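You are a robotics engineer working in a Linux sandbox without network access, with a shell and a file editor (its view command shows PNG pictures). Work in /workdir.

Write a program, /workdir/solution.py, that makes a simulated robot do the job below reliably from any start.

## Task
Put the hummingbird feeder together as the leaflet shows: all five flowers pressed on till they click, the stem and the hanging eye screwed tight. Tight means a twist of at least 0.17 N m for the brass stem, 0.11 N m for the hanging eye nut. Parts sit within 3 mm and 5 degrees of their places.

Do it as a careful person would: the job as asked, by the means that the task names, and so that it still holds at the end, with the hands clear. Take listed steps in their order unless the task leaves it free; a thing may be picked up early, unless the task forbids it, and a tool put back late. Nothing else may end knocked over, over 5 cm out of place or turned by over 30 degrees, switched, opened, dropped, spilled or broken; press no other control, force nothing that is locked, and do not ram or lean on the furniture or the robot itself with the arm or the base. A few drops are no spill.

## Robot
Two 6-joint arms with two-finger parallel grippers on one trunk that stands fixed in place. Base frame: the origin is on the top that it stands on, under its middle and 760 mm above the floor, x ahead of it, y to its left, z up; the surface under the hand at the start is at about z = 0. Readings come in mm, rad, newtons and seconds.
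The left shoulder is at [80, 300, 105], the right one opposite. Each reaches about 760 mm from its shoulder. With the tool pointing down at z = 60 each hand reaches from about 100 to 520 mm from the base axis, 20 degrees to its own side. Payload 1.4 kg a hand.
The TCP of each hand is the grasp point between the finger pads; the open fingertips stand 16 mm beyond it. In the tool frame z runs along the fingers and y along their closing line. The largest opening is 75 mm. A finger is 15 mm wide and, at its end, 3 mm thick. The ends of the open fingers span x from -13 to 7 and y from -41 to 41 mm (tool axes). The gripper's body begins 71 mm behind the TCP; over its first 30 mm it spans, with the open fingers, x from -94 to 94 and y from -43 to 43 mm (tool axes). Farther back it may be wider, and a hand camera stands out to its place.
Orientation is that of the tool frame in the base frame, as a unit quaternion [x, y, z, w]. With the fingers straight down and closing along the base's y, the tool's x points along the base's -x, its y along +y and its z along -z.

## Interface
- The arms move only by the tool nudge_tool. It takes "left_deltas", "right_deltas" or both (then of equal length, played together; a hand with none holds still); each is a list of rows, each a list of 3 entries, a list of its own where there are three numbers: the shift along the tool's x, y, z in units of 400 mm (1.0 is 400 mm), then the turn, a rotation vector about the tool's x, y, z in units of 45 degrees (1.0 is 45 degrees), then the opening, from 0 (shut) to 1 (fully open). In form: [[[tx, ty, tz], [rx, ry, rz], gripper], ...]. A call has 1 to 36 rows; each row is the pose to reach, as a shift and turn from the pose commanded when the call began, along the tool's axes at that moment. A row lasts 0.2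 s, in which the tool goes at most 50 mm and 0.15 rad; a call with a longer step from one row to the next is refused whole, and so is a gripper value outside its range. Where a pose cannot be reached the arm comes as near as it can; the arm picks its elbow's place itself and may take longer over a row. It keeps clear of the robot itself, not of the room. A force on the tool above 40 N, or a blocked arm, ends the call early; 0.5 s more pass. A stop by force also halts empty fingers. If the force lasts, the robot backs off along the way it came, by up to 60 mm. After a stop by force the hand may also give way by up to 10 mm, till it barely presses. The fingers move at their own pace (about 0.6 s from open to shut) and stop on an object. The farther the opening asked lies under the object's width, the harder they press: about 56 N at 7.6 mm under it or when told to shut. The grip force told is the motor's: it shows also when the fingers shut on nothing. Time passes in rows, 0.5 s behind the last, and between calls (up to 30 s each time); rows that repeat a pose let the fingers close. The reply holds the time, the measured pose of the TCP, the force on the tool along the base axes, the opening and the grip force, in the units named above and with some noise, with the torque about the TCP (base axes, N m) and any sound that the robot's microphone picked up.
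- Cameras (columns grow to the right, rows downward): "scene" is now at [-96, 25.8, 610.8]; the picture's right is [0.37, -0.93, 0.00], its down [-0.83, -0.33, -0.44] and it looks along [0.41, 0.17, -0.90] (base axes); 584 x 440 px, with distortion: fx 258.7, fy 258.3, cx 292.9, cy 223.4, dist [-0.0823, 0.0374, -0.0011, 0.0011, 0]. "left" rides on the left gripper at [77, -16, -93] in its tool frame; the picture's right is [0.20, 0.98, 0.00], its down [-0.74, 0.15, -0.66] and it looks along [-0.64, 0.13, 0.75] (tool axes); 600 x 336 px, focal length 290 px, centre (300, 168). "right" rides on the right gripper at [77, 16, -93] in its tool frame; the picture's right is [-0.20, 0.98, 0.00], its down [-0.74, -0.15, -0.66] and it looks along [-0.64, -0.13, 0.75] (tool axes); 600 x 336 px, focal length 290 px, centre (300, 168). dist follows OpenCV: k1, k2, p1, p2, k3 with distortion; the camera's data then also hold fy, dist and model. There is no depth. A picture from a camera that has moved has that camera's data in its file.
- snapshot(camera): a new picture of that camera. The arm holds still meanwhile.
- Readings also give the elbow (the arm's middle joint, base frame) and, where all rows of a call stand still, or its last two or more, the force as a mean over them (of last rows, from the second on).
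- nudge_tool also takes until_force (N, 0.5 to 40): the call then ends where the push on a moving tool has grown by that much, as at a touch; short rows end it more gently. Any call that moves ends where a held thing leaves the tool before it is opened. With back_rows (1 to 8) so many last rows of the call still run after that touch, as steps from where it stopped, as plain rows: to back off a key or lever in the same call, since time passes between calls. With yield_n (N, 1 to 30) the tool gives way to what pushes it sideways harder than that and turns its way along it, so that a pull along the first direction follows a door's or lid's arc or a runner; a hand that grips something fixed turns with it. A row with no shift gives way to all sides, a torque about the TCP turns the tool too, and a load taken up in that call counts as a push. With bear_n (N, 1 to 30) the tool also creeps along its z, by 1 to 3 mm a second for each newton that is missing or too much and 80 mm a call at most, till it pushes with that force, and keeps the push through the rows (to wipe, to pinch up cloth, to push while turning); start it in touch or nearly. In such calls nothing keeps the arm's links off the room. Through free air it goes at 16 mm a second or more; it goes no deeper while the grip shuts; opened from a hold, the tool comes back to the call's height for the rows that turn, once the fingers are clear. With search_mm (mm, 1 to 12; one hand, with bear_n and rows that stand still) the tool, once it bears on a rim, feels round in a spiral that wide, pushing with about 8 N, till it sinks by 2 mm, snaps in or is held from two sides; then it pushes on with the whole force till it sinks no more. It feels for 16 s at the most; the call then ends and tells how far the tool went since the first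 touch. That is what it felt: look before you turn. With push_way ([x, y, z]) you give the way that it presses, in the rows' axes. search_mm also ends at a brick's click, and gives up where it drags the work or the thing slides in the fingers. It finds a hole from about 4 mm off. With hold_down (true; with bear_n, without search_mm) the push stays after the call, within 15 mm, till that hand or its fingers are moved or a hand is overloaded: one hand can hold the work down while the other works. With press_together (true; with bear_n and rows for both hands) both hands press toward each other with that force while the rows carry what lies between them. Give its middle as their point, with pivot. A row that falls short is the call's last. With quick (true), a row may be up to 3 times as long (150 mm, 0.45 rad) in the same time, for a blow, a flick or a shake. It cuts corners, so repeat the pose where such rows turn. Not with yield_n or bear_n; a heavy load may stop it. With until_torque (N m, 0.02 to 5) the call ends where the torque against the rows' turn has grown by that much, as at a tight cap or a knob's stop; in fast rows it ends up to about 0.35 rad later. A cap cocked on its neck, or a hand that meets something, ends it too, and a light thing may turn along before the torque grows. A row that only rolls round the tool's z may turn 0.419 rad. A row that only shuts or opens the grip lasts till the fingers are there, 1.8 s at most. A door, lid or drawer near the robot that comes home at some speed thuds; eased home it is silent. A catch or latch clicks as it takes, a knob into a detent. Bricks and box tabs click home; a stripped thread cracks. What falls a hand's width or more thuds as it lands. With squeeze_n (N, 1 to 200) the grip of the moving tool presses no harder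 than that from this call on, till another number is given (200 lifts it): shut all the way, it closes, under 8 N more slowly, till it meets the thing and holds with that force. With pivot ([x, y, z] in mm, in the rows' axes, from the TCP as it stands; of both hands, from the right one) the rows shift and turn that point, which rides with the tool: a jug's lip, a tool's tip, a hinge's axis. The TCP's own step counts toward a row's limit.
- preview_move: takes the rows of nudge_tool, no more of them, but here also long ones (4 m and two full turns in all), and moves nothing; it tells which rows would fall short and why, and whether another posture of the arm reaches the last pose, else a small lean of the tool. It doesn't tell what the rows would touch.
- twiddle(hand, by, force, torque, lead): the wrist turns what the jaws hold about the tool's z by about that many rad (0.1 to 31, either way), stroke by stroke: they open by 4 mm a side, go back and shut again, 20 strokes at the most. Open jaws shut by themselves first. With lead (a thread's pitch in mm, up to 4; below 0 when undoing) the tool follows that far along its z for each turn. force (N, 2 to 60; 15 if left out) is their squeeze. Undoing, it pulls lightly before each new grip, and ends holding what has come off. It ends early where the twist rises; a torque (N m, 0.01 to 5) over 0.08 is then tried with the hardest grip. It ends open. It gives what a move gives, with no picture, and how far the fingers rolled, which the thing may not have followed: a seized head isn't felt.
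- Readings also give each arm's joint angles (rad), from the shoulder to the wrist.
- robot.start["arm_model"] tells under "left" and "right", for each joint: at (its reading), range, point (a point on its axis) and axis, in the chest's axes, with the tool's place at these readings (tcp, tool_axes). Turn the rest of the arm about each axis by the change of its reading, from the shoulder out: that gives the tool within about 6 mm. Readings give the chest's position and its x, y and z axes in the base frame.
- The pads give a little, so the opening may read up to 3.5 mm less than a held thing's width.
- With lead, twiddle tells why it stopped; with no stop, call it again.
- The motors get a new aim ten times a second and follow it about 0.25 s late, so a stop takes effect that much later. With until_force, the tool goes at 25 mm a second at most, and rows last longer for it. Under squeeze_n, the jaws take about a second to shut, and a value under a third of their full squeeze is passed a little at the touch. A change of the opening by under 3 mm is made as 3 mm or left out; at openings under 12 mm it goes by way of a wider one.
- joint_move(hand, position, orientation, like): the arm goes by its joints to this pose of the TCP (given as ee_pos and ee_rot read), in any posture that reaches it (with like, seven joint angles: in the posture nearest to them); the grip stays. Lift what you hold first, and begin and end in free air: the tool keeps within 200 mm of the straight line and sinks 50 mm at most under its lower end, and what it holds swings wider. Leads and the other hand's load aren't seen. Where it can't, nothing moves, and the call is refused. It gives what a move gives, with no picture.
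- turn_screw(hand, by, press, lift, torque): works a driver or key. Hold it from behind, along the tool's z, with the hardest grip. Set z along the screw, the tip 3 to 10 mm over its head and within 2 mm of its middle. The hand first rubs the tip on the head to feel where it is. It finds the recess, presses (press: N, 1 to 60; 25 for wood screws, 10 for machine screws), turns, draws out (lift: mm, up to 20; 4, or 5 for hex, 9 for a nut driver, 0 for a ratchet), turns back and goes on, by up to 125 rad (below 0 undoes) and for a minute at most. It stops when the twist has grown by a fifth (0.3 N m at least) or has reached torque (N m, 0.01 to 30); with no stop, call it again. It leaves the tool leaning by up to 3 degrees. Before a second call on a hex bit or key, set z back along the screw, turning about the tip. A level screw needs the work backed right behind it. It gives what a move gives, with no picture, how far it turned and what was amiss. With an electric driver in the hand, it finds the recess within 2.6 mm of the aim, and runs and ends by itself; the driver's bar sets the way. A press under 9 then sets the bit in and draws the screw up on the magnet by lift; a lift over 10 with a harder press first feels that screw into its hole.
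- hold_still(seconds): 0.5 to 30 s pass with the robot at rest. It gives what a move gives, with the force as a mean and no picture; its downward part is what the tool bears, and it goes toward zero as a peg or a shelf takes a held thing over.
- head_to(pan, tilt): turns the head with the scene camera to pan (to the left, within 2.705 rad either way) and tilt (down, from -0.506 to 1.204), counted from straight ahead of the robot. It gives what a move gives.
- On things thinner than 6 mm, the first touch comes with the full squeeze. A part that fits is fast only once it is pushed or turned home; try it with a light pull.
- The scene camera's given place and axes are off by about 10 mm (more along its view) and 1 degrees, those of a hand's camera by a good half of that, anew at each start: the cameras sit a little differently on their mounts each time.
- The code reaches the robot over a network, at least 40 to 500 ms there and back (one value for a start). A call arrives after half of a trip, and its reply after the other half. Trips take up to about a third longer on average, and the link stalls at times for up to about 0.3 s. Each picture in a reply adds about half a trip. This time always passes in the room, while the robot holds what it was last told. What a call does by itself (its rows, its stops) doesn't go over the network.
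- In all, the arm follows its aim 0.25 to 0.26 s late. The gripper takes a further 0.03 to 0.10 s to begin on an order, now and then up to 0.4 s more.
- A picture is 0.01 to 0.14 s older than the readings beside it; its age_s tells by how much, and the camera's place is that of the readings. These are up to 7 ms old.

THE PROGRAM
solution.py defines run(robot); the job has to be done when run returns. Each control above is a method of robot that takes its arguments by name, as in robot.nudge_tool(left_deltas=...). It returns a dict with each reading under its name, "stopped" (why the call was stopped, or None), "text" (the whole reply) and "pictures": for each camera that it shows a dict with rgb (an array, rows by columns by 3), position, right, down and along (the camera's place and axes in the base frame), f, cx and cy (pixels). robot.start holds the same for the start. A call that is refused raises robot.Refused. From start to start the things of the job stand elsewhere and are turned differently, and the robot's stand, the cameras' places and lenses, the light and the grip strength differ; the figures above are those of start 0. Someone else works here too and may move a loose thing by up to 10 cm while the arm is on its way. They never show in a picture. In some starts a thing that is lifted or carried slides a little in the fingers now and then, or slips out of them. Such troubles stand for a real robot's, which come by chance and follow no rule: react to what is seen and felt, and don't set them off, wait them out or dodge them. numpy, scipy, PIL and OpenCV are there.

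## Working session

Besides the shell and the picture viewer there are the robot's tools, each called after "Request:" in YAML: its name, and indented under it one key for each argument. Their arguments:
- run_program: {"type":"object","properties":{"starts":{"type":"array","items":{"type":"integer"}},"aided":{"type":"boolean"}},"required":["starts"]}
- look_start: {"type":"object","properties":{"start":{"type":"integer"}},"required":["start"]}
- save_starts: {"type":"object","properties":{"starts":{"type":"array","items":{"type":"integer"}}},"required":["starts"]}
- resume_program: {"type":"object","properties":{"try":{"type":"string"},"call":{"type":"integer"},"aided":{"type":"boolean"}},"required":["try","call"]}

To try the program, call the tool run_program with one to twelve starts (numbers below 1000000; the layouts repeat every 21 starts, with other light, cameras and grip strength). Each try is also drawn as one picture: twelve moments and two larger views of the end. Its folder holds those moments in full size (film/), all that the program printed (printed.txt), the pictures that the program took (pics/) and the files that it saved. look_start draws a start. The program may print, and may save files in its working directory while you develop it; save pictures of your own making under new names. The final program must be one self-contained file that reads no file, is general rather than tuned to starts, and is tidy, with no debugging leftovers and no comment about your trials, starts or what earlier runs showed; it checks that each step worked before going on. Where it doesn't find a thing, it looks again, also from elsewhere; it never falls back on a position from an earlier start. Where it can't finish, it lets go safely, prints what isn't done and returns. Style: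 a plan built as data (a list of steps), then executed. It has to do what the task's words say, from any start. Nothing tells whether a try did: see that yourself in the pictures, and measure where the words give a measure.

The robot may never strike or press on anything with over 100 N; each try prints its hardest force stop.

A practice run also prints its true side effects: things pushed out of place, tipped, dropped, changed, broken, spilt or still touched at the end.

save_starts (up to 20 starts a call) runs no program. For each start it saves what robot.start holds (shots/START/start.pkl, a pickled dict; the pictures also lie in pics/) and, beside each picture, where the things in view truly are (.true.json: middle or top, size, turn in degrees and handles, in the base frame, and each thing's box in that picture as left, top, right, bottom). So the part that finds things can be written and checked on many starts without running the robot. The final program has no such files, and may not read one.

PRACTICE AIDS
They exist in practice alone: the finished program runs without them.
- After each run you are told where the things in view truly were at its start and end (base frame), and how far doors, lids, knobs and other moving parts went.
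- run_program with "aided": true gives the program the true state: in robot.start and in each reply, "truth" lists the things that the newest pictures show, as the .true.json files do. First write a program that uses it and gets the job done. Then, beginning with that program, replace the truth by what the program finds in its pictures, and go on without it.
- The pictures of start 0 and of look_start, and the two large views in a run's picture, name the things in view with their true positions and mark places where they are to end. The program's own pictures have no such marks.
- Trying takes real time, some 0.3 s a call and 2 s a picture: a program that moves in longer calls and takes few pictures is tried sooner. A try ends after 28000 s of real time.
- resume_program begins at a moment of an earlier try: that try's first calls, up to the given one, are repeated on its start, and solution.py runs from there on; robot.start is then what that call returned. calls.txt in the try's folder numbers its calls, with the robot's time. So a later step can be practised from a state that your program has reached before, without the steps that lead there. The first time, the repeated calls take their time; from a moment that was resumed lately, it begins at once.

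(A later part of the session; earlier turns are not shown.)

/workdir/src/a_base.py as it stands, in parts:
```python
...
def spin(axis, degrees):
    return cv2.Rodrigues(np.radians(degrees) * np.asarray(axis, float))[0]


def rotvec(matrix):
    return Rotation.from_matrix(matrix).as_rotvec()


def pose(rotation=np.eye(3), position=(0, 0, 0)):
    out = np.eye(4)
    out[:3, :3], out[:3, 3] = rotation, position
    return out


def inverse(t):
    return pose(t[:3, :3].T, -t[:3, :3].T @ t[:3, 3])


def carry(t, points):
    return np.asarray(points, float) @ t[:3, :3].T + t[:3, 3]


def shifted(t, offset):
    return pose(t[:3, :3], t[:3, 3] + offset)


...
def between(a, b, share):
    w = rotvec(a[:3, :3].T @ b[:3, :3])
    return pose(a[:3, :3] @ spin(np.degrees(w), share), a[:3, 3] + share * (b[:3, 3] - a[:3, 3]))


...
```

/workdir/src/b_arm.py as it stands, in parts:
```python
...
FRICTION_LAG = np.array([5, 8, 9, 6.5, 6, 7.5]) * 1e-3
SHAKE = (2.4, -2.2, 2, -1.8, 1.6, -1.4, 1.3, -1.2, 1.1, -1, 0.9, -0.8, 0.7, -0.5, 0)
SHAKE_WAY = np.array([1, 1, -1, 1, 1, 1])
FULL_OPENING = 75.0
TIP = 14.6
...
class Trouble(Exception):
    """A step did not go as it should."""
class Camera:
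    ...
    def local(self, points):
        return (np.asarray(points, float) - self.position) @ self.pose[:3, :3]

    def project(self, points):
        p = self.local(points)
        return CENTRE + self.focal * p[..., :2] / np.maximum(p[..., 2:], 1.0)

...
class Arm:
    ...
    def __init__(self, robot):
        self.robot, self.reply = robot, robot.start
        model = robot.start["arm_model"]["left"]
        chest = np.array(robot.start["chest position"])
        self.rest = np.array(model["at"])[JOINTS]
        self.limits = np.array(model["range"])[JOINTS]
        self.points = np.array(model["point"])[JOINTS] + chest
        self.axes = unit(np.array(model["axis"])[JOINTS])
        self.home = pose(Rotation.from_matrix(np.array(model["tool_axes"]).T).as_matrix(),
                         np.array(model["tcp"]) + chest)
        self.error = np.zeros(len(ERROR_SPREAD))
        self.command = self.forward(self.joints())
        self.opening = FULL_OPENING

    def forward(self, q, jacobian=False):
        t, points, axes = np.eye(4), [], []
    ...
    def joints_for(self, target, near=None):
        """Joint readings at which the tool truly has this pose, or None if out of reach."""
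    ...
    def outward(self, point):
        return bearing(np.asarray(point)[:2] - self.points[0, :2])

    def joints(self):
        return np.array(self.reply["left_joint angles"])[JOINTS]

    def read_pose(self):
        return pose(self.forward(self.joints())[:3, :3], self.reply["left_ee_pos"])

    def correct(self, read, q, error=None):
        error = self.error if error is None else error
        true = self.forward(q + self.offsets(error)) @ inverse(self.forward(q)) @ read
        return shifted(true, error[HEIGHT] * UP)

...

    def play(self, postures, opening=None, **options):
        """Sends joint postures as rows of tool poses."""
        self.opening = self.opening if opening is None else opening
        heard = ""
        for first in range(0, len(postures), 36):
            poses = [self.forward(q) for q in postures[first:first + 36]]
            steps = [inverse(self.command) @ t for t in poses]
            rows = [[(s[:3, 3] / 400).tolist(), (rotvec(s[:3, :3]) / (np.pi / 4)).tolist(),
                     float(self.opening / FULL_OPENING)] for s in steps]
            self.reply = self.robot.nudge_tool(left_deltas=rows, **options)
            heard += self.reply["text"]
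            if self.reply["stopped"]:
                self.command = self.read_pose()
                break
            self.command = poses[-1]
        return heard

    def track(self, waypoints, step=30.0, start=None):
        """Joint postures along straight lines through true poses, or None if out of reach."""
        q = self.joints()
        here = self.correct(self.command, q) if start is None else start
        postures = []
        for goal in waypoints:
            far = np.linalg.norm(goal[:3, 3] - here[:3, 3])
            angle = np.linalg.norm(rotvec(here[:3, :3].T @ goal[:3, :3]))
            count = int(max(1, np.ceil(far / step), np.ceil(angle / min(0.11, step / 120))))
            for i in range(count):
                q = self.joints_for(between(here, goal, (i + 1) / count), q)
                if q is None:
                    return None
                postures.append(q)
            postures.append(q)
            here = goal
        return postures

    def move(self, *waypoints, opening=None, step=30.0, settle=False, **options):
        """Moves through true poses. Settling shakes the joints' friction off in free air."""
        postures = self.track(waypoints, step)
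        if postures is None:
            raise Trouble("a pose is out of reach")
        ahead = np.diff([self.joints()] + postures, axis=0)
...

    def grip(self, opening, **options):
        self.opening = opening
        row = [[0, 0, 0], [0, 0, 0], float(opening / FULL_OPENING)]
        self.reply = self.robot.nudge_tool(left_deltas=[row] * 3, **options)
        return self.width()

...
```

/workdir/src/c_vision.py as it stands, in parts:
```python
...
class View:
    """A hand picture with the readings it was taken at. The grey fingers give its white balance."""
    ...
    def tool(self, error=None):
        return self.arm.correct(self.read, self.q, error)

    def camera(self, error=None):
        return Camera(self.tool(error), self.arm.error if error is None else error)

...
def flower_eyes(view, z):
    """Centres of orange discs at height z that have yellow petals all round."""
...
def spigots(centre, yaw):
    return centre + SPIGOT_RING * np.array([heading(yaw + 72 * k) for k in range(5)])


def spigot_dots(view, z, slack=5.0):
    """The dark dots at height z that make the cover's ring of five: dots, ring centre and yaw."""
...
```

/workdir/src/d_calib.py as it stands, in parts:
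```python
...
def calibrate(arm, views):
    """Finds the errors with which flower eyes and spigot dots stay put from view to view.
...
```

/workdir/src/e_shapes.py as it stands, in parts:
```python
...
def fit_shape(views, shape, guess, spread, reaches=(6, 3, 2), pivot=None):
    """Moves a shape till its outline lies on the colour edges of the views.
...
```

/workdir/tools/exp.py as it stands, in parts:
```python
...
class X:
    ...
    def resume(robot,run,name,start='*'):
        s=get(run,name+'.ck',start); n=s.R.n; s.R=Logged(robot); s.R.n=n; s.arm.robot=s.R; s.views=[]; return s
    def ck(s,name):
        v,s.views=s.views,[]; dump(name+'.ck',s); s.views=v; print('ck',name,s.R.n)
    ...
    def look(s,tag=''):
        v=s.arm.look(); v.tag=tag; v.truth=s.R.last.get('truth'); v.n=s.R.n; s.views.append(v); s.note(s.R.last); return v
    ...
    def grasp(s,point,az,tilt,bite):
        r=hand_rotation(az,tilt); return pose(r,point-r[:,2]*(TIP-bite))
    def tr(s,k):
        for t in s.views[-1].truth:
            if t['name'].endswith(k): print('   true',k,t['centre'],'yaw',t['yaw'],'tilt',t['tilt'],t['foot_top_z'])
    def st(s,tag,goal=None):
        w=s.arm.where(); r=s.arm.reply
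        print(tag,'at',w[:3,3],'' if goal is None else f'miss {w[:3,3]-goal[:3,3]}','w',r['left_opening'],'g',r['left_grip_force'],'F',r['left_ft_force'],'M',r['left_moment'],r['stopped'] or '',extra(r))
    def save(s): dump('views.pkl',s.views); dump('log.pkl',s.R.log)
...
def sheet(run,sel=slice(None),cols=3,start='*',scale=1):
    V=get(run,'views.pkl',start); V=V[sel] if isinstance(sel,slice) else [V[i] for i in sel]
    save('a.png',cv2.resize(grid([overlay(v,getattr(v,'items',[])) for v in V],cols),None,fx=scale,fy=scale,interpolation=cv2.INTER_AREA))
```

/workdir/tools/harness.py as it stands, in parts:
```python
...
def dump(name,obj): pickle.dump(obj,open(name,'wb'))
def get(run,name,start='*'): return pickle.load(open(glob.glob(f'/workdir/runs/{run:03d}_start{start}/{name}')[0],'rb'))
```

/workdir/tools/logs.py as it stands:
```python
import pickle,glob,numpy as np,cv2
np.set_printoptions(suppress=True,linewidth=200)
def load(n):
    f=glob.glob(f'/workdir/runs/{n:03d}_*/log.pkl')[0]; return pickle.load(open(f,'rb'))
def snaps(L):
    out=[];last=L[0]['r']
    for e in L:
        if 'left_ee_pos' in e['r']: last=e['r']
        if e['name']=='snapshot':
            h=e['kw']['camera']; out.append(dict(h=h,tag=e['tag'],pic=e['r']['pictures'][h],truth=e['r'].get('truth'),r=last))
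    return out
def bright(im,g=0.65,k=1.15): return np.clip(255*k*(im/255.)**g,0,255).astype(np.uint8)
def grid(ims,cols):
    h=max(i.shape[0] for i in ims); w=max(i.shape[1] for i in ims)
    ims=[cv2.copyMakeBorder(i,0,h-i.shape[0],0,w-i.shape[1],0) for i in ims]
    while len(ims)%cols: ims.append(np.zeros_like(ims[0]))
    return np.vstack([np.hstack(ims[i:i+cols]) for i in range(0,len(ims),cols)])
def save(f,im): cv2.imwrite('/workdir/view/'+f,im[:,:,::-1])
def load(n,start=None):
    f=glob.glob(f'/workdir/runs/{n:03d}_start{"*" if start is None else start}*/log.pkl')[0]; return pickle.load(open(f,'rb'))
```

Request:
run_program:
  starts: [7]
  aided: true

```text
start 7: the program ran to its end; ended at 121 s after 54 calls; force stops 0; side effects: none; picture: runs/013_start7/film.png
truly, at the start (base frame, mm): feeder basin middle [344.0, -86.0, 35.0], turned -89.0 degrees; feeder cover middle [321.0, 417.0, 15.0], turned -97.0 degrees; ant moat cup middle [400.0, 237.0, 18.0], turned -90.0 degrees; yellow flower port middle [268.0, 262.0, 13.0], turned 0.0 degrees; yellow flower port middle [268.0, 201.0, 13.0], turned 0.0 degrees; yellow flower port middle [268.0, 140.0, 13.0], turned 0.0 degrees; yellow flower port middle [328.0, 262.0, 13.0], turned 0.0 degrees; yellow flower port middle [328.0, 201.0, 13.0], turned 0.0 degrees; brass stem middle [400.0, 142.0, 53.0], turned 0.0 degrees; hanging eye nut middle [330.0, 140.0, 24.0], turned 0.0 degrees; cup of rice middle [340.0, -330.0, 26.0], turned 0.0 degrees; tray of feeder parts middle [340.0, 202.0, 8.0], turned -90.0 degrees; cream jug middle [500.0, -420.0, 73.0], turned -160.0 degrees; hummingbird feeder leaflet middle [589.0, 190.0, 133.0], turned -97.0 degrees; walnut middle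 [298.0, -459.0, 23.0], turned -150.0 degrees; walnut middle [334.0, -480.0, 23.0], turned 90.0 degrees
truly, at the end (base frame, mm): feeder basin middle [193.0, -16.0, 35.0], turned -108.0 degrees; feeder cover middle [193.0, -17.0, 43.0], turned 173.0 degrees; yellow flower port middle [268.0, 262.0, 13.0], turned 0.0 degrees; yellow flower port middle [268.0, 201.0, 13.0], turned 0.0 degrees; yellow flower port middle [268.0, 140.0, 13.0], turned 0.0 degrees; yellow flower port middle [328.0, 262.0, 13.0], turned 0.0 degrees; yellow flower port middle [328.0, 201.0, 13.0], turned 0.0 degrees; brass stem middle [400.0, 142.0, 53.0], turned 0.0 degrees; hanging eye nut middle [330.0, 140.0, 24.0], turned 0.0 degrees; cup of rice middle [340.0, -330.0, 26.0], turned 0.0 degrees; cream jug middle [500.0, -420.0, 73.0], turned -160.0 degrees; walnut middle [298.0, -459.0, 23.0], turned -150.0 degrees; walnut middle [334.0, -480.0, 23.0], turned 90.0 degrees; nut bowl middle [310.0, -480.0, 21.0], turned 0.0 degrees; juice glass middle [592.0, -120.0, 54.0], turned -90.0 degrees; tray of feeder parts middle [340.0, 202.0, 8.0], turned -90.0 degrees
708333333333334 144
at post at [344.23 -79.52  35.66] miss [0.12 0.71 2.68] w 44.8 g 0.0 F [-1.0, 0.5, 2.3] M [0.03, 0.04, 0.04]  
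shut at [344.67 -79.3   33.44] miss [0.56 0.93 0.46] w 23.6 g 26.3 F [-1.2, 0.8, 1.4] M [0.01, 0.03, 0.04]  
lift at [337.14 -72.33  38.47]  w 23.6 g 25.9 F [-2.8, 3.6, -5.5] M [-0.08, 0.01, -0.02]  
   true basin [338.0, -78.0, 38.0] yaw -89.0 tilt 2 [1.0, 76.0]
carried at [190.06  -3.23  38.67]  w 23.2 g 31.4 F [-0.2, -1.8, -3.0] M [0.02, 0.02, -0.02]  
down at [192.62 -11.92  36.15] miss [-1.28  0.51  3.17] w 23.2 g 30.8 F [1.1, -0.7, 4.0] M [0.14, 0.45, -0.13]  
[195.16 -18.97   0.  ] 0.7292817679558011 181
   true basin [193.0, -16.0, 35.0] yaw -108.0 tilt 0 [0.0, 69.0]
[320.67 417.46  20.5 ] 4
at hub at [317.69 421.96  29.28] miss [-1.46  0.67 -0.16] w 44.8 g 0.0 F [0.0, -1.9, 2.1] M [-0.01, 0.03, 0.02]  
shut at [317.57 422.76  28.77] miss [-1.58  1.46 -0.66] w 27.4 g 32.6 F [0.6, -1.5, 2.5] M [0.1, 0.15, 0.0]  
lift at [318.97 420.81 117.63]  w 27.4 g 32.5 F [0.4, -0.1, -1.5] M [0.0, 0.0, 0.0]  
   true cover [321.0, 418.0, 103.0] yaw -97.0 tilt 0 [88.0, 119.0]
in hand [0.02 0.   1.  ] [-0.21  3.13  0.26] 1.0 61
over at [195.49 -12.06 105.71]  w 27.0 g 31.6 F [1.0, -2.5, -0.2] M [0.01, 0.0, -0.01]  
   true cover [194.0, -17.0, 87.0] yaw 173.0 tilt 2 [69.0, 106.0]
ck cover_over 42
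z66 at [194.36 -11.91  94.77] miss [-0.08  1.1  -0.66] w 27.0 g 31.6 F [0.4, -5.1, -0.3] M [0.05, -0.06, 0.09]  
z58 at [193.62 -11.54  86.58] miss [-0.83  1.47 -0.85] w 27.0 g 31.5 F [0.5, -0.7, 0.8] M [0.05, 0.0, -0.04]  
z50 at [195.01 -11.35  80.47] miss [0.57 1.67 1.04] w 27.0 g 31.1 F [-0.7, -1.0, 0.2] M [0.04, 0.01, -0.03]  
z42 at [193.09 -12.38  74.38] miss [-1.36  0.64  2.95] w 27.0 g 30.9 F [1.6, -1.2, 0.4] M [0.08, 0.02, 0.01]  
z34 at [194.69 -10.83  64.49] miss [0.24 2.18 1.05] w 27.0 g 31.4 F [-1.6, 0.2, 0.2] M [0.02, 0.05, 0.02]  
z28 at [193.52 -11.86  61.88] miss [-0.92  1.15  4.45] w 27.0 g 31.0 F [0.8, -1.6, 3.6] M [-0.02, 0.17, 0.01]  
z22 at [194.46 -11.68  60.47] miss [0.02 1.34 9.04] w 27.0 g 31.9 F [1.3, -4.2, 8.9] M [0.15, 0.12, -0.05]  
z16 at [193.45 -11.94  60.29] miss [-1.    1.08 14.86] w 27.0 g 31.6 F [0.4, -1.8, 11.4] M [0.13, 0.07, 0.02]  
   true cover [193.0, -17.0, 43.0] yaw 173.0 tilt 0 [28.0, 58.0]
   true basin [193.0, -16.0, 35.0] yaw -108.0 tilt 0 [0.0, 69.0]
   true cover [193.0, -17.0, 43.0] yaw 173.0 tilt 0 [28.0, 58.0]
   true basin [193.0, -16.0, 35.0] yaw -108.0 tilt 0 [0.0, 69.0]
ck cover_on 54
```

```bash
cd /workdir; python -c "
import sys; sys.path.insert(0,'tools')
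from exp import *
sheet(13,slice(-9,None))"; head -5 runs/013_start7/printed.txt
```

```text
calib (53, np.float64(0.6776077869442003)) [ 0.38  0.11 -0.38  0.86 -3.09  2.38  0.1  -1.56  4.48  0.08  0.09 -0.19 -3.04]
ck calib 19
[345.87 -86.97   0.  ] 0.7708333333333334 144
at post at [344.23 -79.52  35.66] miss [0.12 0.71 2.68] w 44.8 g 0.0 F [-1.0, 0.5, 2.3] M [0.03, 0.04, 0.04]  
shut at [344.67 -79.3   33.44] miss [0.56 0.93 0.46] w 23.6 g 26.3 F [-1.2, 0.8, 1.4] M [0.01, 0.03, 0.04]  
```

View /workdir/view/a.png

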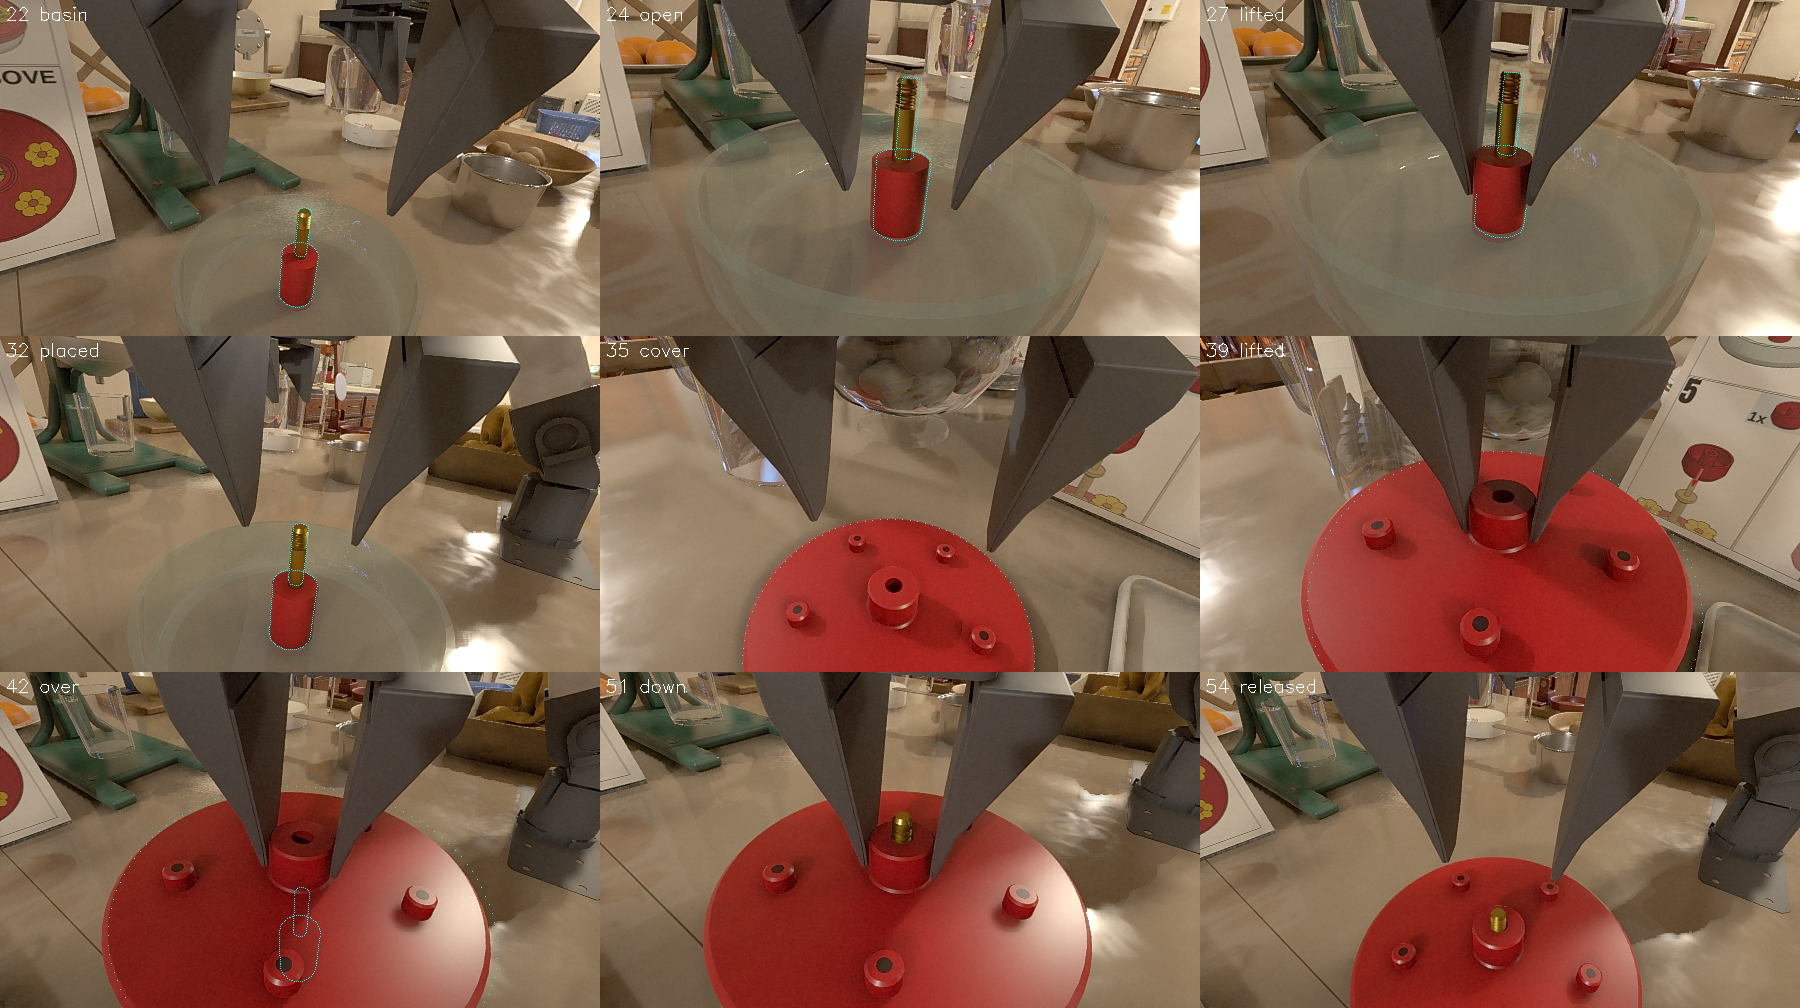

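```bash
cd /workdir; python - <<'E'
s=open('src/b_arm.py').read()
a=s.index('    def play(self'); b=s.index('    def grip(self')
s=s[:a]+'''    def play(self, postures, opening=None, **options):
        """Sends joint postures as rows of tool poses and returns what was told meanwhile."""
        self.opening = self.opening if opening is None else opening
        told = ""
        for first in range(0, len(postures), 36):
            poses = [self.forward(q) for q in postures[first:first + 36]]
            steps = [inverse(self.command) @ t for t in poses]
            rows = [[(s[:3, 3] / 400).tolist(), (rotvec(s[:3, :3]) / (np.pi / 4)).tolist(),
                     float(self.opening / FULL_OPENING)] for s in steps]
            self.reply = self.robot.nudge_tool(left_deltas=rows, **options)
            told += self.reply["text"]
            if self.reply["stopped"]:
                self.take_stock()
                break
            self.command = poses[-1]
        return told

    def take_stock(self):
        """Takes the place where the arm rests for the place it is told to be."""
        self.command, self.lead = self.read_pose(), np.zeros(6)
        self.aim = self.joints()
        for _ in range(2):
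            t, jac = self.forward(self.aim, True)
            self.aim = self.aim + np.linalg.pinv(jac) @ np.r_[self.command[:3, 3] - t[:3, 3], 0, 0, 0]

    def track(self, waypoints, step=30.0, start=None):
        """Joint postures along straight lines through true poses, or None if out of reach."""
        q = self.aim if start is None else self.joints_for(start)
        if q is None:
            return None
        here, postures = self.correct(self.forward(q), q), []
        for goal in waypoints:
            far = np.linalg.norm(goal[:3, 3] - here[:3, 3])
            angle = np.linalg.norm(rotvec(here[:3, :3].T @ goal[:3, :3]))
            count = int(max(1, np.ceil(far / step), np.ceil(angle / min(0.11, step / 120))))
            for i in range(count):
                q = self.joints_for(between(here, goal, (i + 1) / count), q)
                if q is None:
                    return None
                postures.append(q)
            postures.append(q)
            here = goal
        return postures

    def move(self, *waypoints, opening=None, step=30.0, settle=False, **options):
        """Moves through true poses, each joint led by its friction. Settling shakes that off."""
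        postures, rows = self.track(waypoints, step), []
        if postures is None:
            raise Trouble("a pose is out of reach")
        for q in postures:
            self.lead = np.clip(self.lead + (q - self.aim) / 1e-3, -1, 1)
            self.aim = q
            rows.append(q + self.lead * FRICTION_LAG)
        if settle:
            rows += [self.aim + a * SHAKE_WAY * FRICTION_LAG for a in SHAKE]
        told = self.play(rows, opening, **options)
        if settle:
            self.take_stock()
        return told

'''+s[b:]
s=s.replace('''        self.command = self.forward(self.joints())
        self.opening = FULL_OPENING
''','''        self.opening = FULL_OPENING
        self.take_stock()
''')
open('src/b_arm.py','w').write(s)
E
cat > solution.py <<'E'
import sys; sys.path.insert(0,'/workdir/tools')
from exp import *
def run(robot):
    x=X.resume(robot,13,'cover_on'); x.arm.take_stock()
    try: main(x)
    finally: x.save()
def main(x):
    arm=x.arm; v=x.look('cover'); d,c,yaw=spigot_dots(v,48.5); print(c-x.off,yaw,len(d)); S=spigots(c,yaw); x.d['c']=c; x.d['S']=S
    azw=arm.outward(c)
    for k,(xy,off) in enumerate((((268,262),(0,0)),((268,201),(1.5,0)),((268,140),(0,2.5)),((328,262),(3.5,0)))):
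        p=np.r_[xy,18.5]+x.off; az=arm.outward(p); G=x.grasp(p+0.8*UP,az,12,6)
        arm.move(x.grasp(np.array([190,100,135.]),-50,12,6),shifted(G,110*UP) if k==2 else shifted(G,100*UP),shifted(G,35*UP),opening=55,settle=True); v=x.look('flower')
        E=flower_eyes(v,18.5); p=E[np.linalg.norm(E-p,axis=1).argmin()]; G=x.grasp(p+0.8*UP,az,12,6)
        arm.move(G,step=8); x.st('at',G); arm.grip(0,squeeze_n=30); x.st('shut',G)
        g=lambda q:x.grasp(q,azw,12,6)
        top=S[k]+(14.5+0.8)*UP
        arm.move(shifted(G,80*UP),x.grasp(np.array([190,100,100.]),-50,12,6),g(top+25*UP),g(top+5*UP),step=25,settle=True)
        for it in range(2):
            v=x.look('over'); w=v.tool(); z=carry(w,[0,0,TIP-6])[2]-0.8
            E=flower_eyes(v,z); e=E[np.linalg.norm(E-carry(w,[0,0,TIP-6]),axis=1).argmin()]
            T=max((fit_shape([v],SHAPES['flower'],pose(spin(UP,y),e-14.5*UP),[2,2,2,3,3,10],pivot=e) for y in (0,20,40)),key=lambda f:f[1]); v.items=[('flower',T[0])]
            d,c2,yaw2=spigot_dots(v,48.5); s=S[k] if c2 is None else min(spigots(c2,yaw2),key=lambda q:np.linalg.norm(q-S[k]))
            print(' eye in tool',carry(inverse(w),e),'fit',carry(inverse(w),carry(T[0],14.5*UP)),T[0][:3,2],'%.2f'%T[1],'dots',len(d),s-S[k],'err',T[0][:3,3]-s)
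            G=shifted(w,s+np.r_[off,0]-T[0][:3,3])
            if it==0: arm.move(shifted(G,3*UP),settle=True)
        for z in (-2,-6,-10,-16,-24,-32,-40):
            gg=shifted(G,z*UP); told=arm.move(gg,step=2); x.st(f' z{z}',G)
            if 'click' in told: break
        v=x.look('pressed'); arm.move(shifted(G,-9*UP)); arm.grip(45); arm.move(shifted(G,50*UP),settle=True); v=x.look('released')
        print([(t['centre'],t['tilt'],t['foot_top_z']) for t in v.truth if 'flower' in t['name'] and t['centre'][2]>30]); x.tr('cover')
        x.ck(f'f{k}')
E
```

```text
(no output)
```

Request:
resume_program:
  try: "013_start7"
  call: 54
  aided: true

```text
start 7: the program ran to its end; ended at 288 s after 84 calls; force stops 0; side effects: none; picture: runs/014_start7/film.png
truly, at the start (base frame, mm): feeder basin middle [344.0, -86.0, 35.0], turned -89.0 degrees; feeder cover middle [321.0, 417.0, 15.0], turned -97.0 degrees; ant moat cup middle [400.0, 237.0, 18.0], turned -90.0 degrees; yellow flower port middle [268.0, 262.0, 13.0], turned 0.0 degrees; yellow flower port middle [268.0, 201.0, 13.0], turned 0.0 degrees; yellow flower port middle [268.0, 140.0, 13.0], turned 0.0 degrees; yellow flower port middle [328.0, 262.0, 13.0], turned 0.0 degrees; yellow flower port middle [328.0, 201.0, 13.0], turned 0.0 degrees; brass stem middle [400.0, 142.0, 53.0], turned 0.0 degrees; hanging eye nut middle [330.0, 140.0, 24.0], turned 0.0 degrees; cup of rice middle [340.0, -330.0, 26.0], turned 0.0 degrees; tray of feeder parts middle [340.0, 202.0, 8.0], turned -90.0 degrees; cream jug middle [500.0, -420.0, 73.0], turned -160.0 degrees; hummingbird feeder leaflet middle [589.0, 190.0, 133.0], turned -97.0 degrees; walnut middle [298.0, -459.0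, 23.0], turned -150.0 degrees; walnut middle [334.0, -480.0, 23.0], turned 90.0 degrees
truly, at the end (base frame, mm): feeder basin middle [193.0, -15.0, 35.0], turned -108.0 degrees; feeder cover middle [192.0, -15.0, 43.0], turned 174.0 degrees; ant moat cup middle [400.0, 237.0, 18.0], turned -90.0 degrees; yellow flower port middle [143.0, -26.0, 49.0], turned -55.0 degrees; yellow flower port middle [187.0, -65.0, 50.0], turned -43.0 degrees; yellow flower port middle [239.0, -35.0, 49.0], turned -27.0 degrees; yellow flower port middle [226.0, 23.0, 50.0], turned -55.0 degrees; yellow flower port middle [328.0, 201.0, 13.0], turned 0.0 degrees; brass stem middle [400.0, 142.0, 53.0], turned 0.0 degrees; hanging eye nut middle [330.0, 140.0, 24.0], turned 0.0 degrees; cup of rice middle [340.0, -330.0, 26.0], turned 0.0 degrees; cream jug middle [500.0, -420.0, 73.0], turned -160.0 degrees; walnut middle [298.0, -459.0, 23.0], turned -150.0 degrees; walnut middle [334.0, -480.0, 23.0], turned 90.0 degrees; nut bowl middle [310.0, -480.0, 21.0], turned 0.0 degrees; tray of feeder parts middle [340.0, 202.0, 8.0], turned -90.0 degrees
238.34 -30.57  68.26] miss [-0.84 -0.27 -1.43] w 30.8 g 26.8 F [-0.9, -0.8, 1.8] M [0.01, 0.06, 0.04]  
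 z-6 at [238.82 -30.15  66.76] miss [-0.37  0.16 -2.93] w 30.8 g 26.8 F [0.0, 0.2, 1.3] M [0.04, -0.02, 0.04]  
 z-10 at [239.04 -30.63  64.65] miss [-0.14 -0.33 -5.04] w 30.8 g 26.9 F [1.2, -0.2, 5.8] M [-0.08, -0.02, 0.04]  
 z-16 at [239.25 -30.83  64.26] miss [ 0.07 -0.52 -5.43] w 30.8 g 27.0 F [1.2, -2.7, 8.2] M [-0.03, -0.04, 0.03]  
 z-24 at [238.84 -31.44  63.77] miss [-0.34 -1.14 -5.91] w 30.8 g 27.3 F [1.1, -2.2, 13.2] M [-0.02, -0.03, 0.04]  
 z-32 at [238.82 -31.45  63.09] miss [-0.37 -1.14 -6.6 ] w 30.8 g 26.6 F [0.4, -1.5, 16.3] M [0.05, 0.0, 0.01]  
 z-40 at [238.84 -31.03  61.7 ] miss [-0.35 -0.73 -7.99] w 30.8 g 26.3 F [0.8, -0.6, 18.1] M [0.12, 0.08, 0.03]  heard: snap
[([142.0, -24.0, 49.0], 0, [40.0, 57.0]), ([185.0, -65.0, 50.0], 0, [41.0, 58.0]), ([238.0, -37.0, 49.0], 0, [40.0, 57.0])]
   true cover [192.0, -15.0, 43.0] yaw 172.0 tilt 0 [28.0, 58.0]
ck f2 117
at at [325.89 267.39  27.89] miss [0.05 0.65 0.18] w 54.7 g 0.0 F [0.2, -0.6, 1.8] M [-0.03, 0.08, 0.0]  
shut at [324.59 268.    26.31] miss [-1.25  1.26 -1.4 ] w 30.8 g 27.0 F [-1.0, -0.3, 1.4] M [0.0, -0.02, -0.01]  
 eye in tool [-3.86  0.32 10.2 ] fit [-2.13 -0.16  7.6 ] [-0.01  0.03  1.  ] 1.00 dots 0 [0. 0. 0.] err [-0.39 -0.33  5.33]
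 eye in tool [-3.83  0.34 10.21] fit [-2.2  -0.15  7.72] [-0.01  0.03  1.  ] 1.00 dots 0 [0. 0. 0.] err [3.63 0.98 3.65]
 z-2 at [230.55  25.89  71.71] miss [-0.13 -0.65  1.6 ] w 30.8 g 27.0 F [1.3, -3.3, 5.2] M [0.11, 0.04, -0.06]  
 z-6 at [230.12  25.37  71.71] miss [-0.55 -1.17  1.6 ] w 30.8 g 27.5 F [3.3, -3.7, 8.7] M [0.12, 0.06, -0.08]  
 z-10 at [230.01  25.23  71.43] miss [-0.66 -1.32  1.32] w 30.8 g 26.6 F [2.9, -3.3, 10.3] M [0.11, 0.05, -0.1]  
 z-16 at [229.62  25.26  71.03] miss [-1.05 -1.29  0.92] w 30.8 g 26.9 F [2.1, -1.9, 14.0] M [0.13, 0.06, -0.06]  
 z-24 at [233.19  18.92  65.03] miss [ 2.52 -7.63 -5.09] w 30.8 g 25.6 F [0.7, 0.2, 11.9] M [0.03, 0.0, -0.04]  
 z-32 at [233.57  19.33  64.54] miss [ 2.9  -7.21 -5.58] w 30.8 g 26.3 F [0.3, 0.1, 16.6] M [0.08, -0.05, 0.02]  
 z-40 at [233.08  19.42  63.96] miss [ 2.41 -7.13 -6.15] w 30.8 g 26.6 F [-0.4, 1.0, 20.6] M [0.09, -0.04, 0.01]  
[([143.0, -26.0, 49.0], 0, [40.0, 57.0]), ([187.0, -65.0, 50.0], 0, [41.0, 58.0]), ([239.0, -35.0, 49.0], 0, [40.0, 57.0]), ([226.0, 23.0, 50.0], 0, [41.0, 58.0])]
   true cover [192.0, -15.0, 43.0] yaw 174.0 tilt 0 [28.0, 58.0]
ck f3 138
```

```bash
cd /workdir; head -30 runs/014_start7/printed.txt; python -c "
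import sys; sys.path.insert(0,'tools')
from exp import *
sheet(14,[1,2,3,4,5,8,9,13,14,18,19,20])"
```

```text
[194.08 -19.33  48.5 ] -168.75847431821987 4
at at [266.64 267.74  28.16] miss [0.2  0.59 0.45] w 55.1 g 0.0 F [0.5, 0.5, 2.2] M [-0.04, 0.06, 0.04]  
shut at [266.66 268.24  26.97] miss [ 0.22  1.1  -0.74] w 30.4 g 26.6 F [0.9, -1.1, 1.4] M [0.01, 0.02, 0.01]  
 eye in tool [-0.94  0.28  9.61] fit [ 0.25 -0.34  7.57] [-0.03  0.02  1.  ] 1.00 dots 3 [1.47 0.54 0.  ] err [-2.72  1.15  4.5 ]
 eye in tool [-0.92  0.27  9.61] fit [ 0.29 -0.26  7.49] [-0.01  0.02  1.  ] 1.00 dots 3 [1.3  1.18 0.  ] err [-0.55  0.79  3.38]
 z-2 at [145.48 -22.71  72.31] miss [ 0.67 -0.71  1.92] w 30.4 g 26.9 F [-0.2, -1.2, 4.9] M [0.06, -0.01, 0.01]  
 z-6 at [144.98 -21.75  67.09] miss [ 0.17  0.26 -3.3 ] w 30.4 g 26.3 F [-0.6, -1.8, 4.3] M [0.09, 0.0, 0.07]  
 z-10 at [145.09 -21.94  66.59] miss [ 0.27  0.06 -3.8 ] w 30.4 g 26.3 F [0.0, -2.3, 5.8] M [0.08, -0.06, 0.07]  
 z-16 at [144.86 -22.67  65.9 ] miss [ 0.05 -0.67 -4.49] w 30.4 g 26.1 F [0.3, -3.5, 11.1] M [0.06, -0.06, 0.04]  
 z-24 at [144.97 -22.57  65.41] miss [ 0.15 -0.56 -4.98] w 30.4 g 26.0 F [-0.1, -1.8, 14.8] M [0.09, -0.12, 0.06]  
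 z-32 at [144.68 -21.76  64.12] miss [-0.14  0.24 -6.27] w 30.4 g 26.3 F [-1.2, 0.3, 16.7] M [0.13, -0.12, 0.04]  heard: snap
 z-40 at [144.58 -21.75  63.62] miss [-0.23  0.26 -6.77] w 30.4 g 26.7 F [-1.7, 0.5, 21.8] M [0.21, -0.12, 0.06]  
[([143.0, -26.0, 49.0], 0, [40.0, 57.0])]
   true cover [193.0, -16.0, 43.0] yaw 173.0 tilt 0 [28.0, 58.0]
ck f0 76
at at [265.47 204.99  27.12] miss [-0.89 -0.64 -0.59] w 54.3 g 0.0 F [1.6, -0.6, 2.8] M [0.07, 0.07, 0.07]  
shut at [265.18 204.26  26.52] miss [-1.18 -1.37 -1.19] w 30.8 g 27.0 F [0.9, 0.1, 1.2] M [0.04, 0.05, -0.05]  
 eye in tool [-2.94  0.44 10.05] fit [-1.34 -0.35  7.63] [-0.02  0.03  1.  ] 0.98 dots 0 [0. 0. 0.] err [ 1.25 -0.48  7.89]
 eye in tool [-3.06  0.43 10.08] fit [-1.36 -0.37  7.59] [-0.02  0.02  1.  ] 0.99 dots 0 [0. 0. 0.] err [ 0.67 -0.16  2.51]
 z-2 at [188.9  -62.9   72.47] miss [ 0.51 -0.58  2.34] w 30.8 g 27.1 F [0.3, -4.0, 5.2] M [0.11, 0.0, 0.06]  
 z-6 at [188.92 -63.    72.27] miss [ 0.52 -0.67  2.14] w 30.8 g 26.9 F [0.5, -4.6, 7.3] M [0.16, -0.05, 0.06]  
 z-10 at [188.79 -63.11  72.06] miss [ 0.39 -0.79  1.94] w 30.8 g 27.0 F [0.5, -5.3, 10.0] M [0.16, 0.0, 0.02]  
 z-16 at [188.52 -63.09  71.67] miss [ 0.13 -0.76  1.54] w 30.8 g 26.7 F [0.4, -3.1, 12.2] M [0.19, -0.02, 0.0]  
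 z-24 at [190.67 -68.86  66.36] miss [ 2.28 -6.53 -3.77] w 30.8 g 27.0 F [-0.2, -2.4, 10.9] M [0.21, -0.01, 0.0]  
 z-32 at [190.89 -69.44  65.06] miss [ 2.5  -7.11 -5.07] w 30.8 g 27.0 F [0.0, -2.3, 15.6] M [0.12, -0.01, 0.04]  
 z-40 at [190.89 -69.54  64.57] miss [ 2.49 -7.21 -5.56] w 30.8 g 26.6 F [-1.5, -0.7, 17.8] M [0.12, -0.05, 0.05]  
[([142.0, -24.0, 49.0], 0, [40.0, 57.0]), ([186.0, -65.0, 50.0], 0, [41.0, 58.0])]
   true cover [193.0, -15.0, 43.0] yaw 172.0 tilt 0 [28.0, 58.0]
ck f1 97
at at [267.12 146.47  27.46] miss [-0.04  1.01 -0.26] w 54.7 g 0.1 F [1.1, -1.5, 1.7] M [0.03, 0.05, -0.03]  
```

View /workdir/view/a.png

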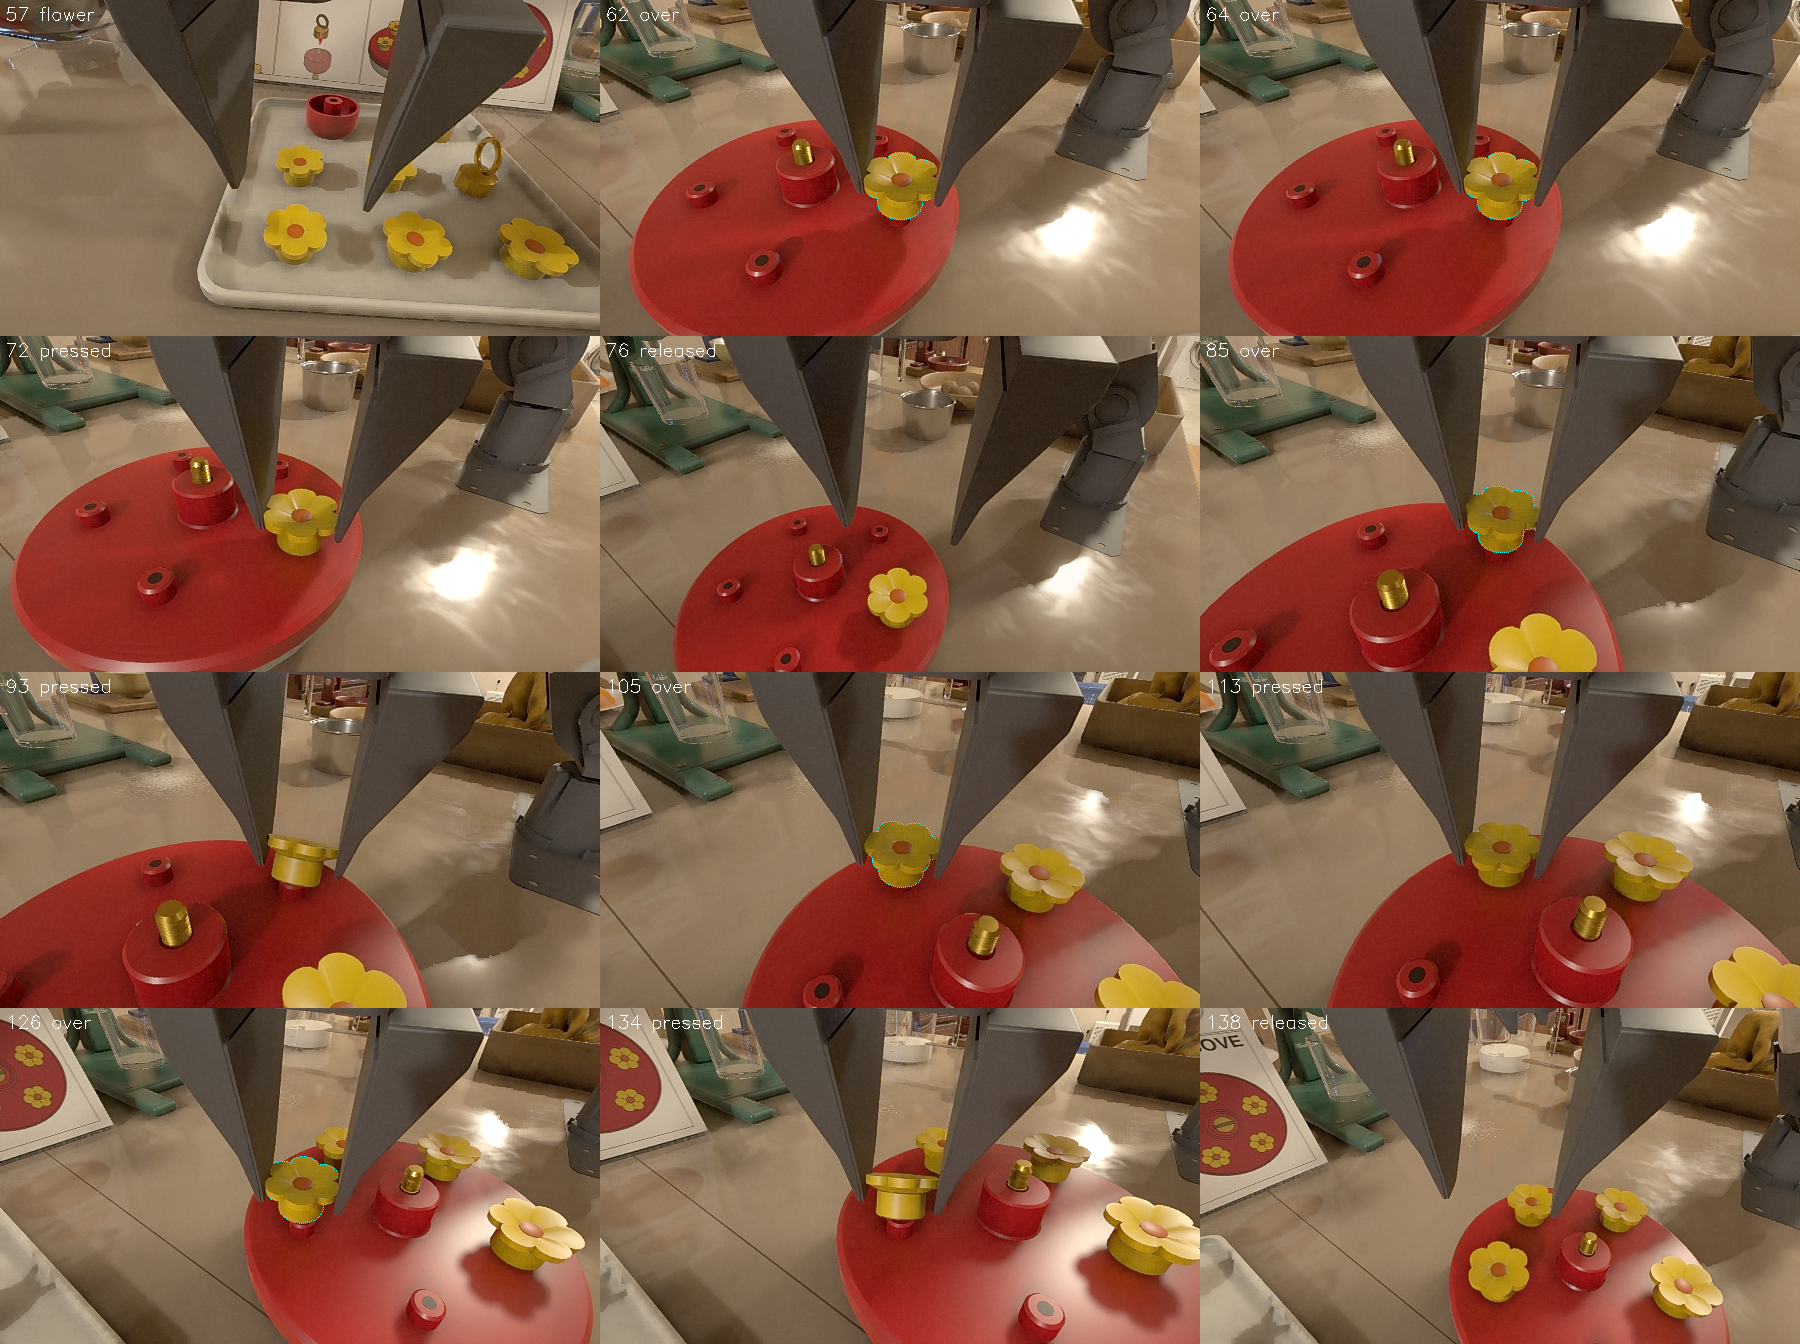

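```bash
cd /workdir; cat > /tmp/v.py <<'E'
import sys; sys.path.insert(0,'/workdir/tools')
from exp import *
print([pickle.load(open(f'shots/{s}/start.pkl','rb'))['pictures']['left']['f'] for s in range(21)])
print(np.array([[ (lambda d:(inverse(pose(Rotation.from_quat(d['left_ee_rot']).as_matrix(),d['left_ee_pos']))@np.r_[d['pictures']['left']['position'],1])[:3])(pickle.load(open(f'shots/{s}/start.pkl','rb')))] for s in range(21)]).std(0))
arm,views,old=pickle.load(open('/tmp/old7.pkl','rb'))
V13=get(13,'views.pkl')
A=views+old+V13[:9]
for v in A: v.arm=arm
# free pose BA for f
obs=[]
TF=np.array([[268,262,18.5],[268,201,18.5],[268,140,18.5],[328,262,18.5],[328,201,18.5]])+[0,5.3,0]; TC=spigots(np.array([320.1,422.2,20.5]),-6.6)
W=np.r_[TF,TC]
for v in A:
    P=np.r_[flower_eyes(v,18.5),spigot_dots(v,20.5)[0]]
    if len(P)<3: continue
    d=np.linalg.norm(P[:,None]-W,axis=2); ok=d.min(1)<4
    obs.append((v,d.argmin(1)[ok],v.camera().project(P[ok])))
dump('/tmp/obs7.pkl',(arm,obs,W)); print(len(obs),sum(len(o[1]) for o in obs))
from scipy.optimize import least_squares
O=[o for o in obs if len(o[1])>=5]
def res(x):
    f,k1,cx,cy=x[:4]; X=np.r_[np.c_[W[:5,:2]+x[4:14].reshape(5,2),np.full(5,18.5+x[14])],spigots(np.array([320.1,422.2,20.5]),-6.6)]; out=[]
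    for i,(v,idx,uv) in enumerate(O):
        p=x[15+6*i:21+6*i]; Y=(CAMS[i].local(X[idx])-p[:3])@spin(p[3:],1); n=Y[:,:2]/Y[:,2:]
        out.append((CENTRE+[cx,cy]+(290.2+f)*n*(1+k1/100*(n**2).sum(1)[:,None])-uv).ravel())
    return np.concatenate(out+[x[1:4]*FIX])
CAMS=[o[0].camera() for o in O]
for FIX in (100,0.01):
    r=least_squares(res,np.zeros(15+6*len(O)),loss='soft_l1',f_scale=.2,max_nfev=15); C=np.linalg.inv(r.jac.T@r.jac); print(len(O),r.x[:15],np.median(np.abs(r.fun)),np.sqrt(np.diag(C))[:4]*.12)
E
time python /tmp/v.py
```

```text
[290.2, 290.2, 290.2, 290.2, 290.2, 290.2, 290.2, 290.2, 290.2, 290.2, 290.2, 290.2, 290.2, 290.2, 290.2, 290.2, 290.2, 290.2, 290.2, 290.2, 290.2]
[[0.59 0.54 0.21]]
85 513
70 [-0.19 -0.   -0.   -0.   -0.24 -0.08 -0.09 -0.12  0.09 -0.14 -0.45  0.15 -0.34  0.22 -0.51] 0.0818140099324296 [0.22 0.   0.   0.  ]
70 [-0.33  0.08 -0.17 -0.83 -0.69 -0.09 -0.58 -0.15 -0.46 -0.17 -0.78  0.06 -0.72  0.07 -0.08] 0.030737932606882623 [0.49 0.07 0.18 0.46]
real	0m29.776s
user	0m32.206s
sys	0m1.457s
```

```bash
cd /workdir; cat > /tmp/v.py <<'E'
import sys; sys.path.insert(0,'/workdir/tools')
from exp import *
from logs import load,snaps
arm,views,_=get(12,'views.pkl',12); arm.take_stock(); calibrate(arm,views); A=list(views)
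for s in snaps(load(7,12)):
    if s['h']!='left': continue
    p=s['pic']; arm.reply=s['r']; axes=np.array([p["right"],p["down"],p["along"]]).T
    A.append(View(arm,p['rgb'],pose(Rotation.from_matrix(axes).as_matrix(),p['position'])@inverse(CAMERA_MOUNT)))
_,c,yaw=spigot_dots(views[2],20.5); W=np.r_[flower_eyes(views[0],18.5),spigots(c,yaw)]; print(len(W))
obs=[]
for v in A:
    P=np.r_[flower_eyes(v,18.5),spigot_dots(v,20.5)[0]]
    if len(P)<3: continue
    d=np.linalg.norm(P[:,None]-W,axis=2); ok=d.min(1)<5
    obs.append((v,d.argmin(1)[ok],v.camera().project(P[ok])))
dump('/tmp/obs12.pkl',(arm,obs,W)); print(len(obs),sum(len(o[1]) for o in obs))
from scipy.optimize import least_squares
O=[o for o in obs if len(o[1])>=5]
def res(x):
    f,k1,cx,cy=x[:4]; X=np.r_[np.c_[W[:5,:2]+x[4:14].reshape(5,2),np.full(5,18.5+x[14])],W[5:]]; out=[]
    for i,(v,idx,uv) in enumerate(O):
        p=x[15+6*i:21+6*i]; Y=(CAMS[i].local(X[idx])-p[:3])@spin(p[3:],1); n=Y[:,:2]/Y[:,2:]
        out.append((CENTRE+[cx,cy]+(290.2+f)*n*(1+k1/100*(n**2).sum(1)[:,None])-uv).ravel())
    return np.concatenate(out+[x[1:4]*FIX])
CAMS=[o[0].camera() for o in O]
for FIX in (100,0.01):
    r=least_squares(res,np.zeros(15+6*len(O)),loss='soft_l1',f_scale=.2,max_nfev=25); C=np.linalg.inv(r.jac.T@r.jac); print(len(O),r.x[:15],np.median(np.abs(r.fun)),np.sqrt(np.diag(C))[:4]*.12)
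E
time python /tmp/v.py
```

```text
10
51 260
26 [-0.17 -0.    0.   -0.    0.43  1.18  0.51  1.18  0.52  1.15  0.44  1.19  0.41  1.2   0.15] 0.022525644820007074 [0.33 0.   0.   0.  ]
26 [-0.94  0.01 -0.02 -1.09  0.42  1.18  0.51  1.19  0.52  1.18  0.43  1.2   0.4   1.21  0.16] 0.02198793283830014 [1.13 0.14 0.39 1.38]
real	0m11.453s
user	0m14.849s
sys	0m0.333s
```

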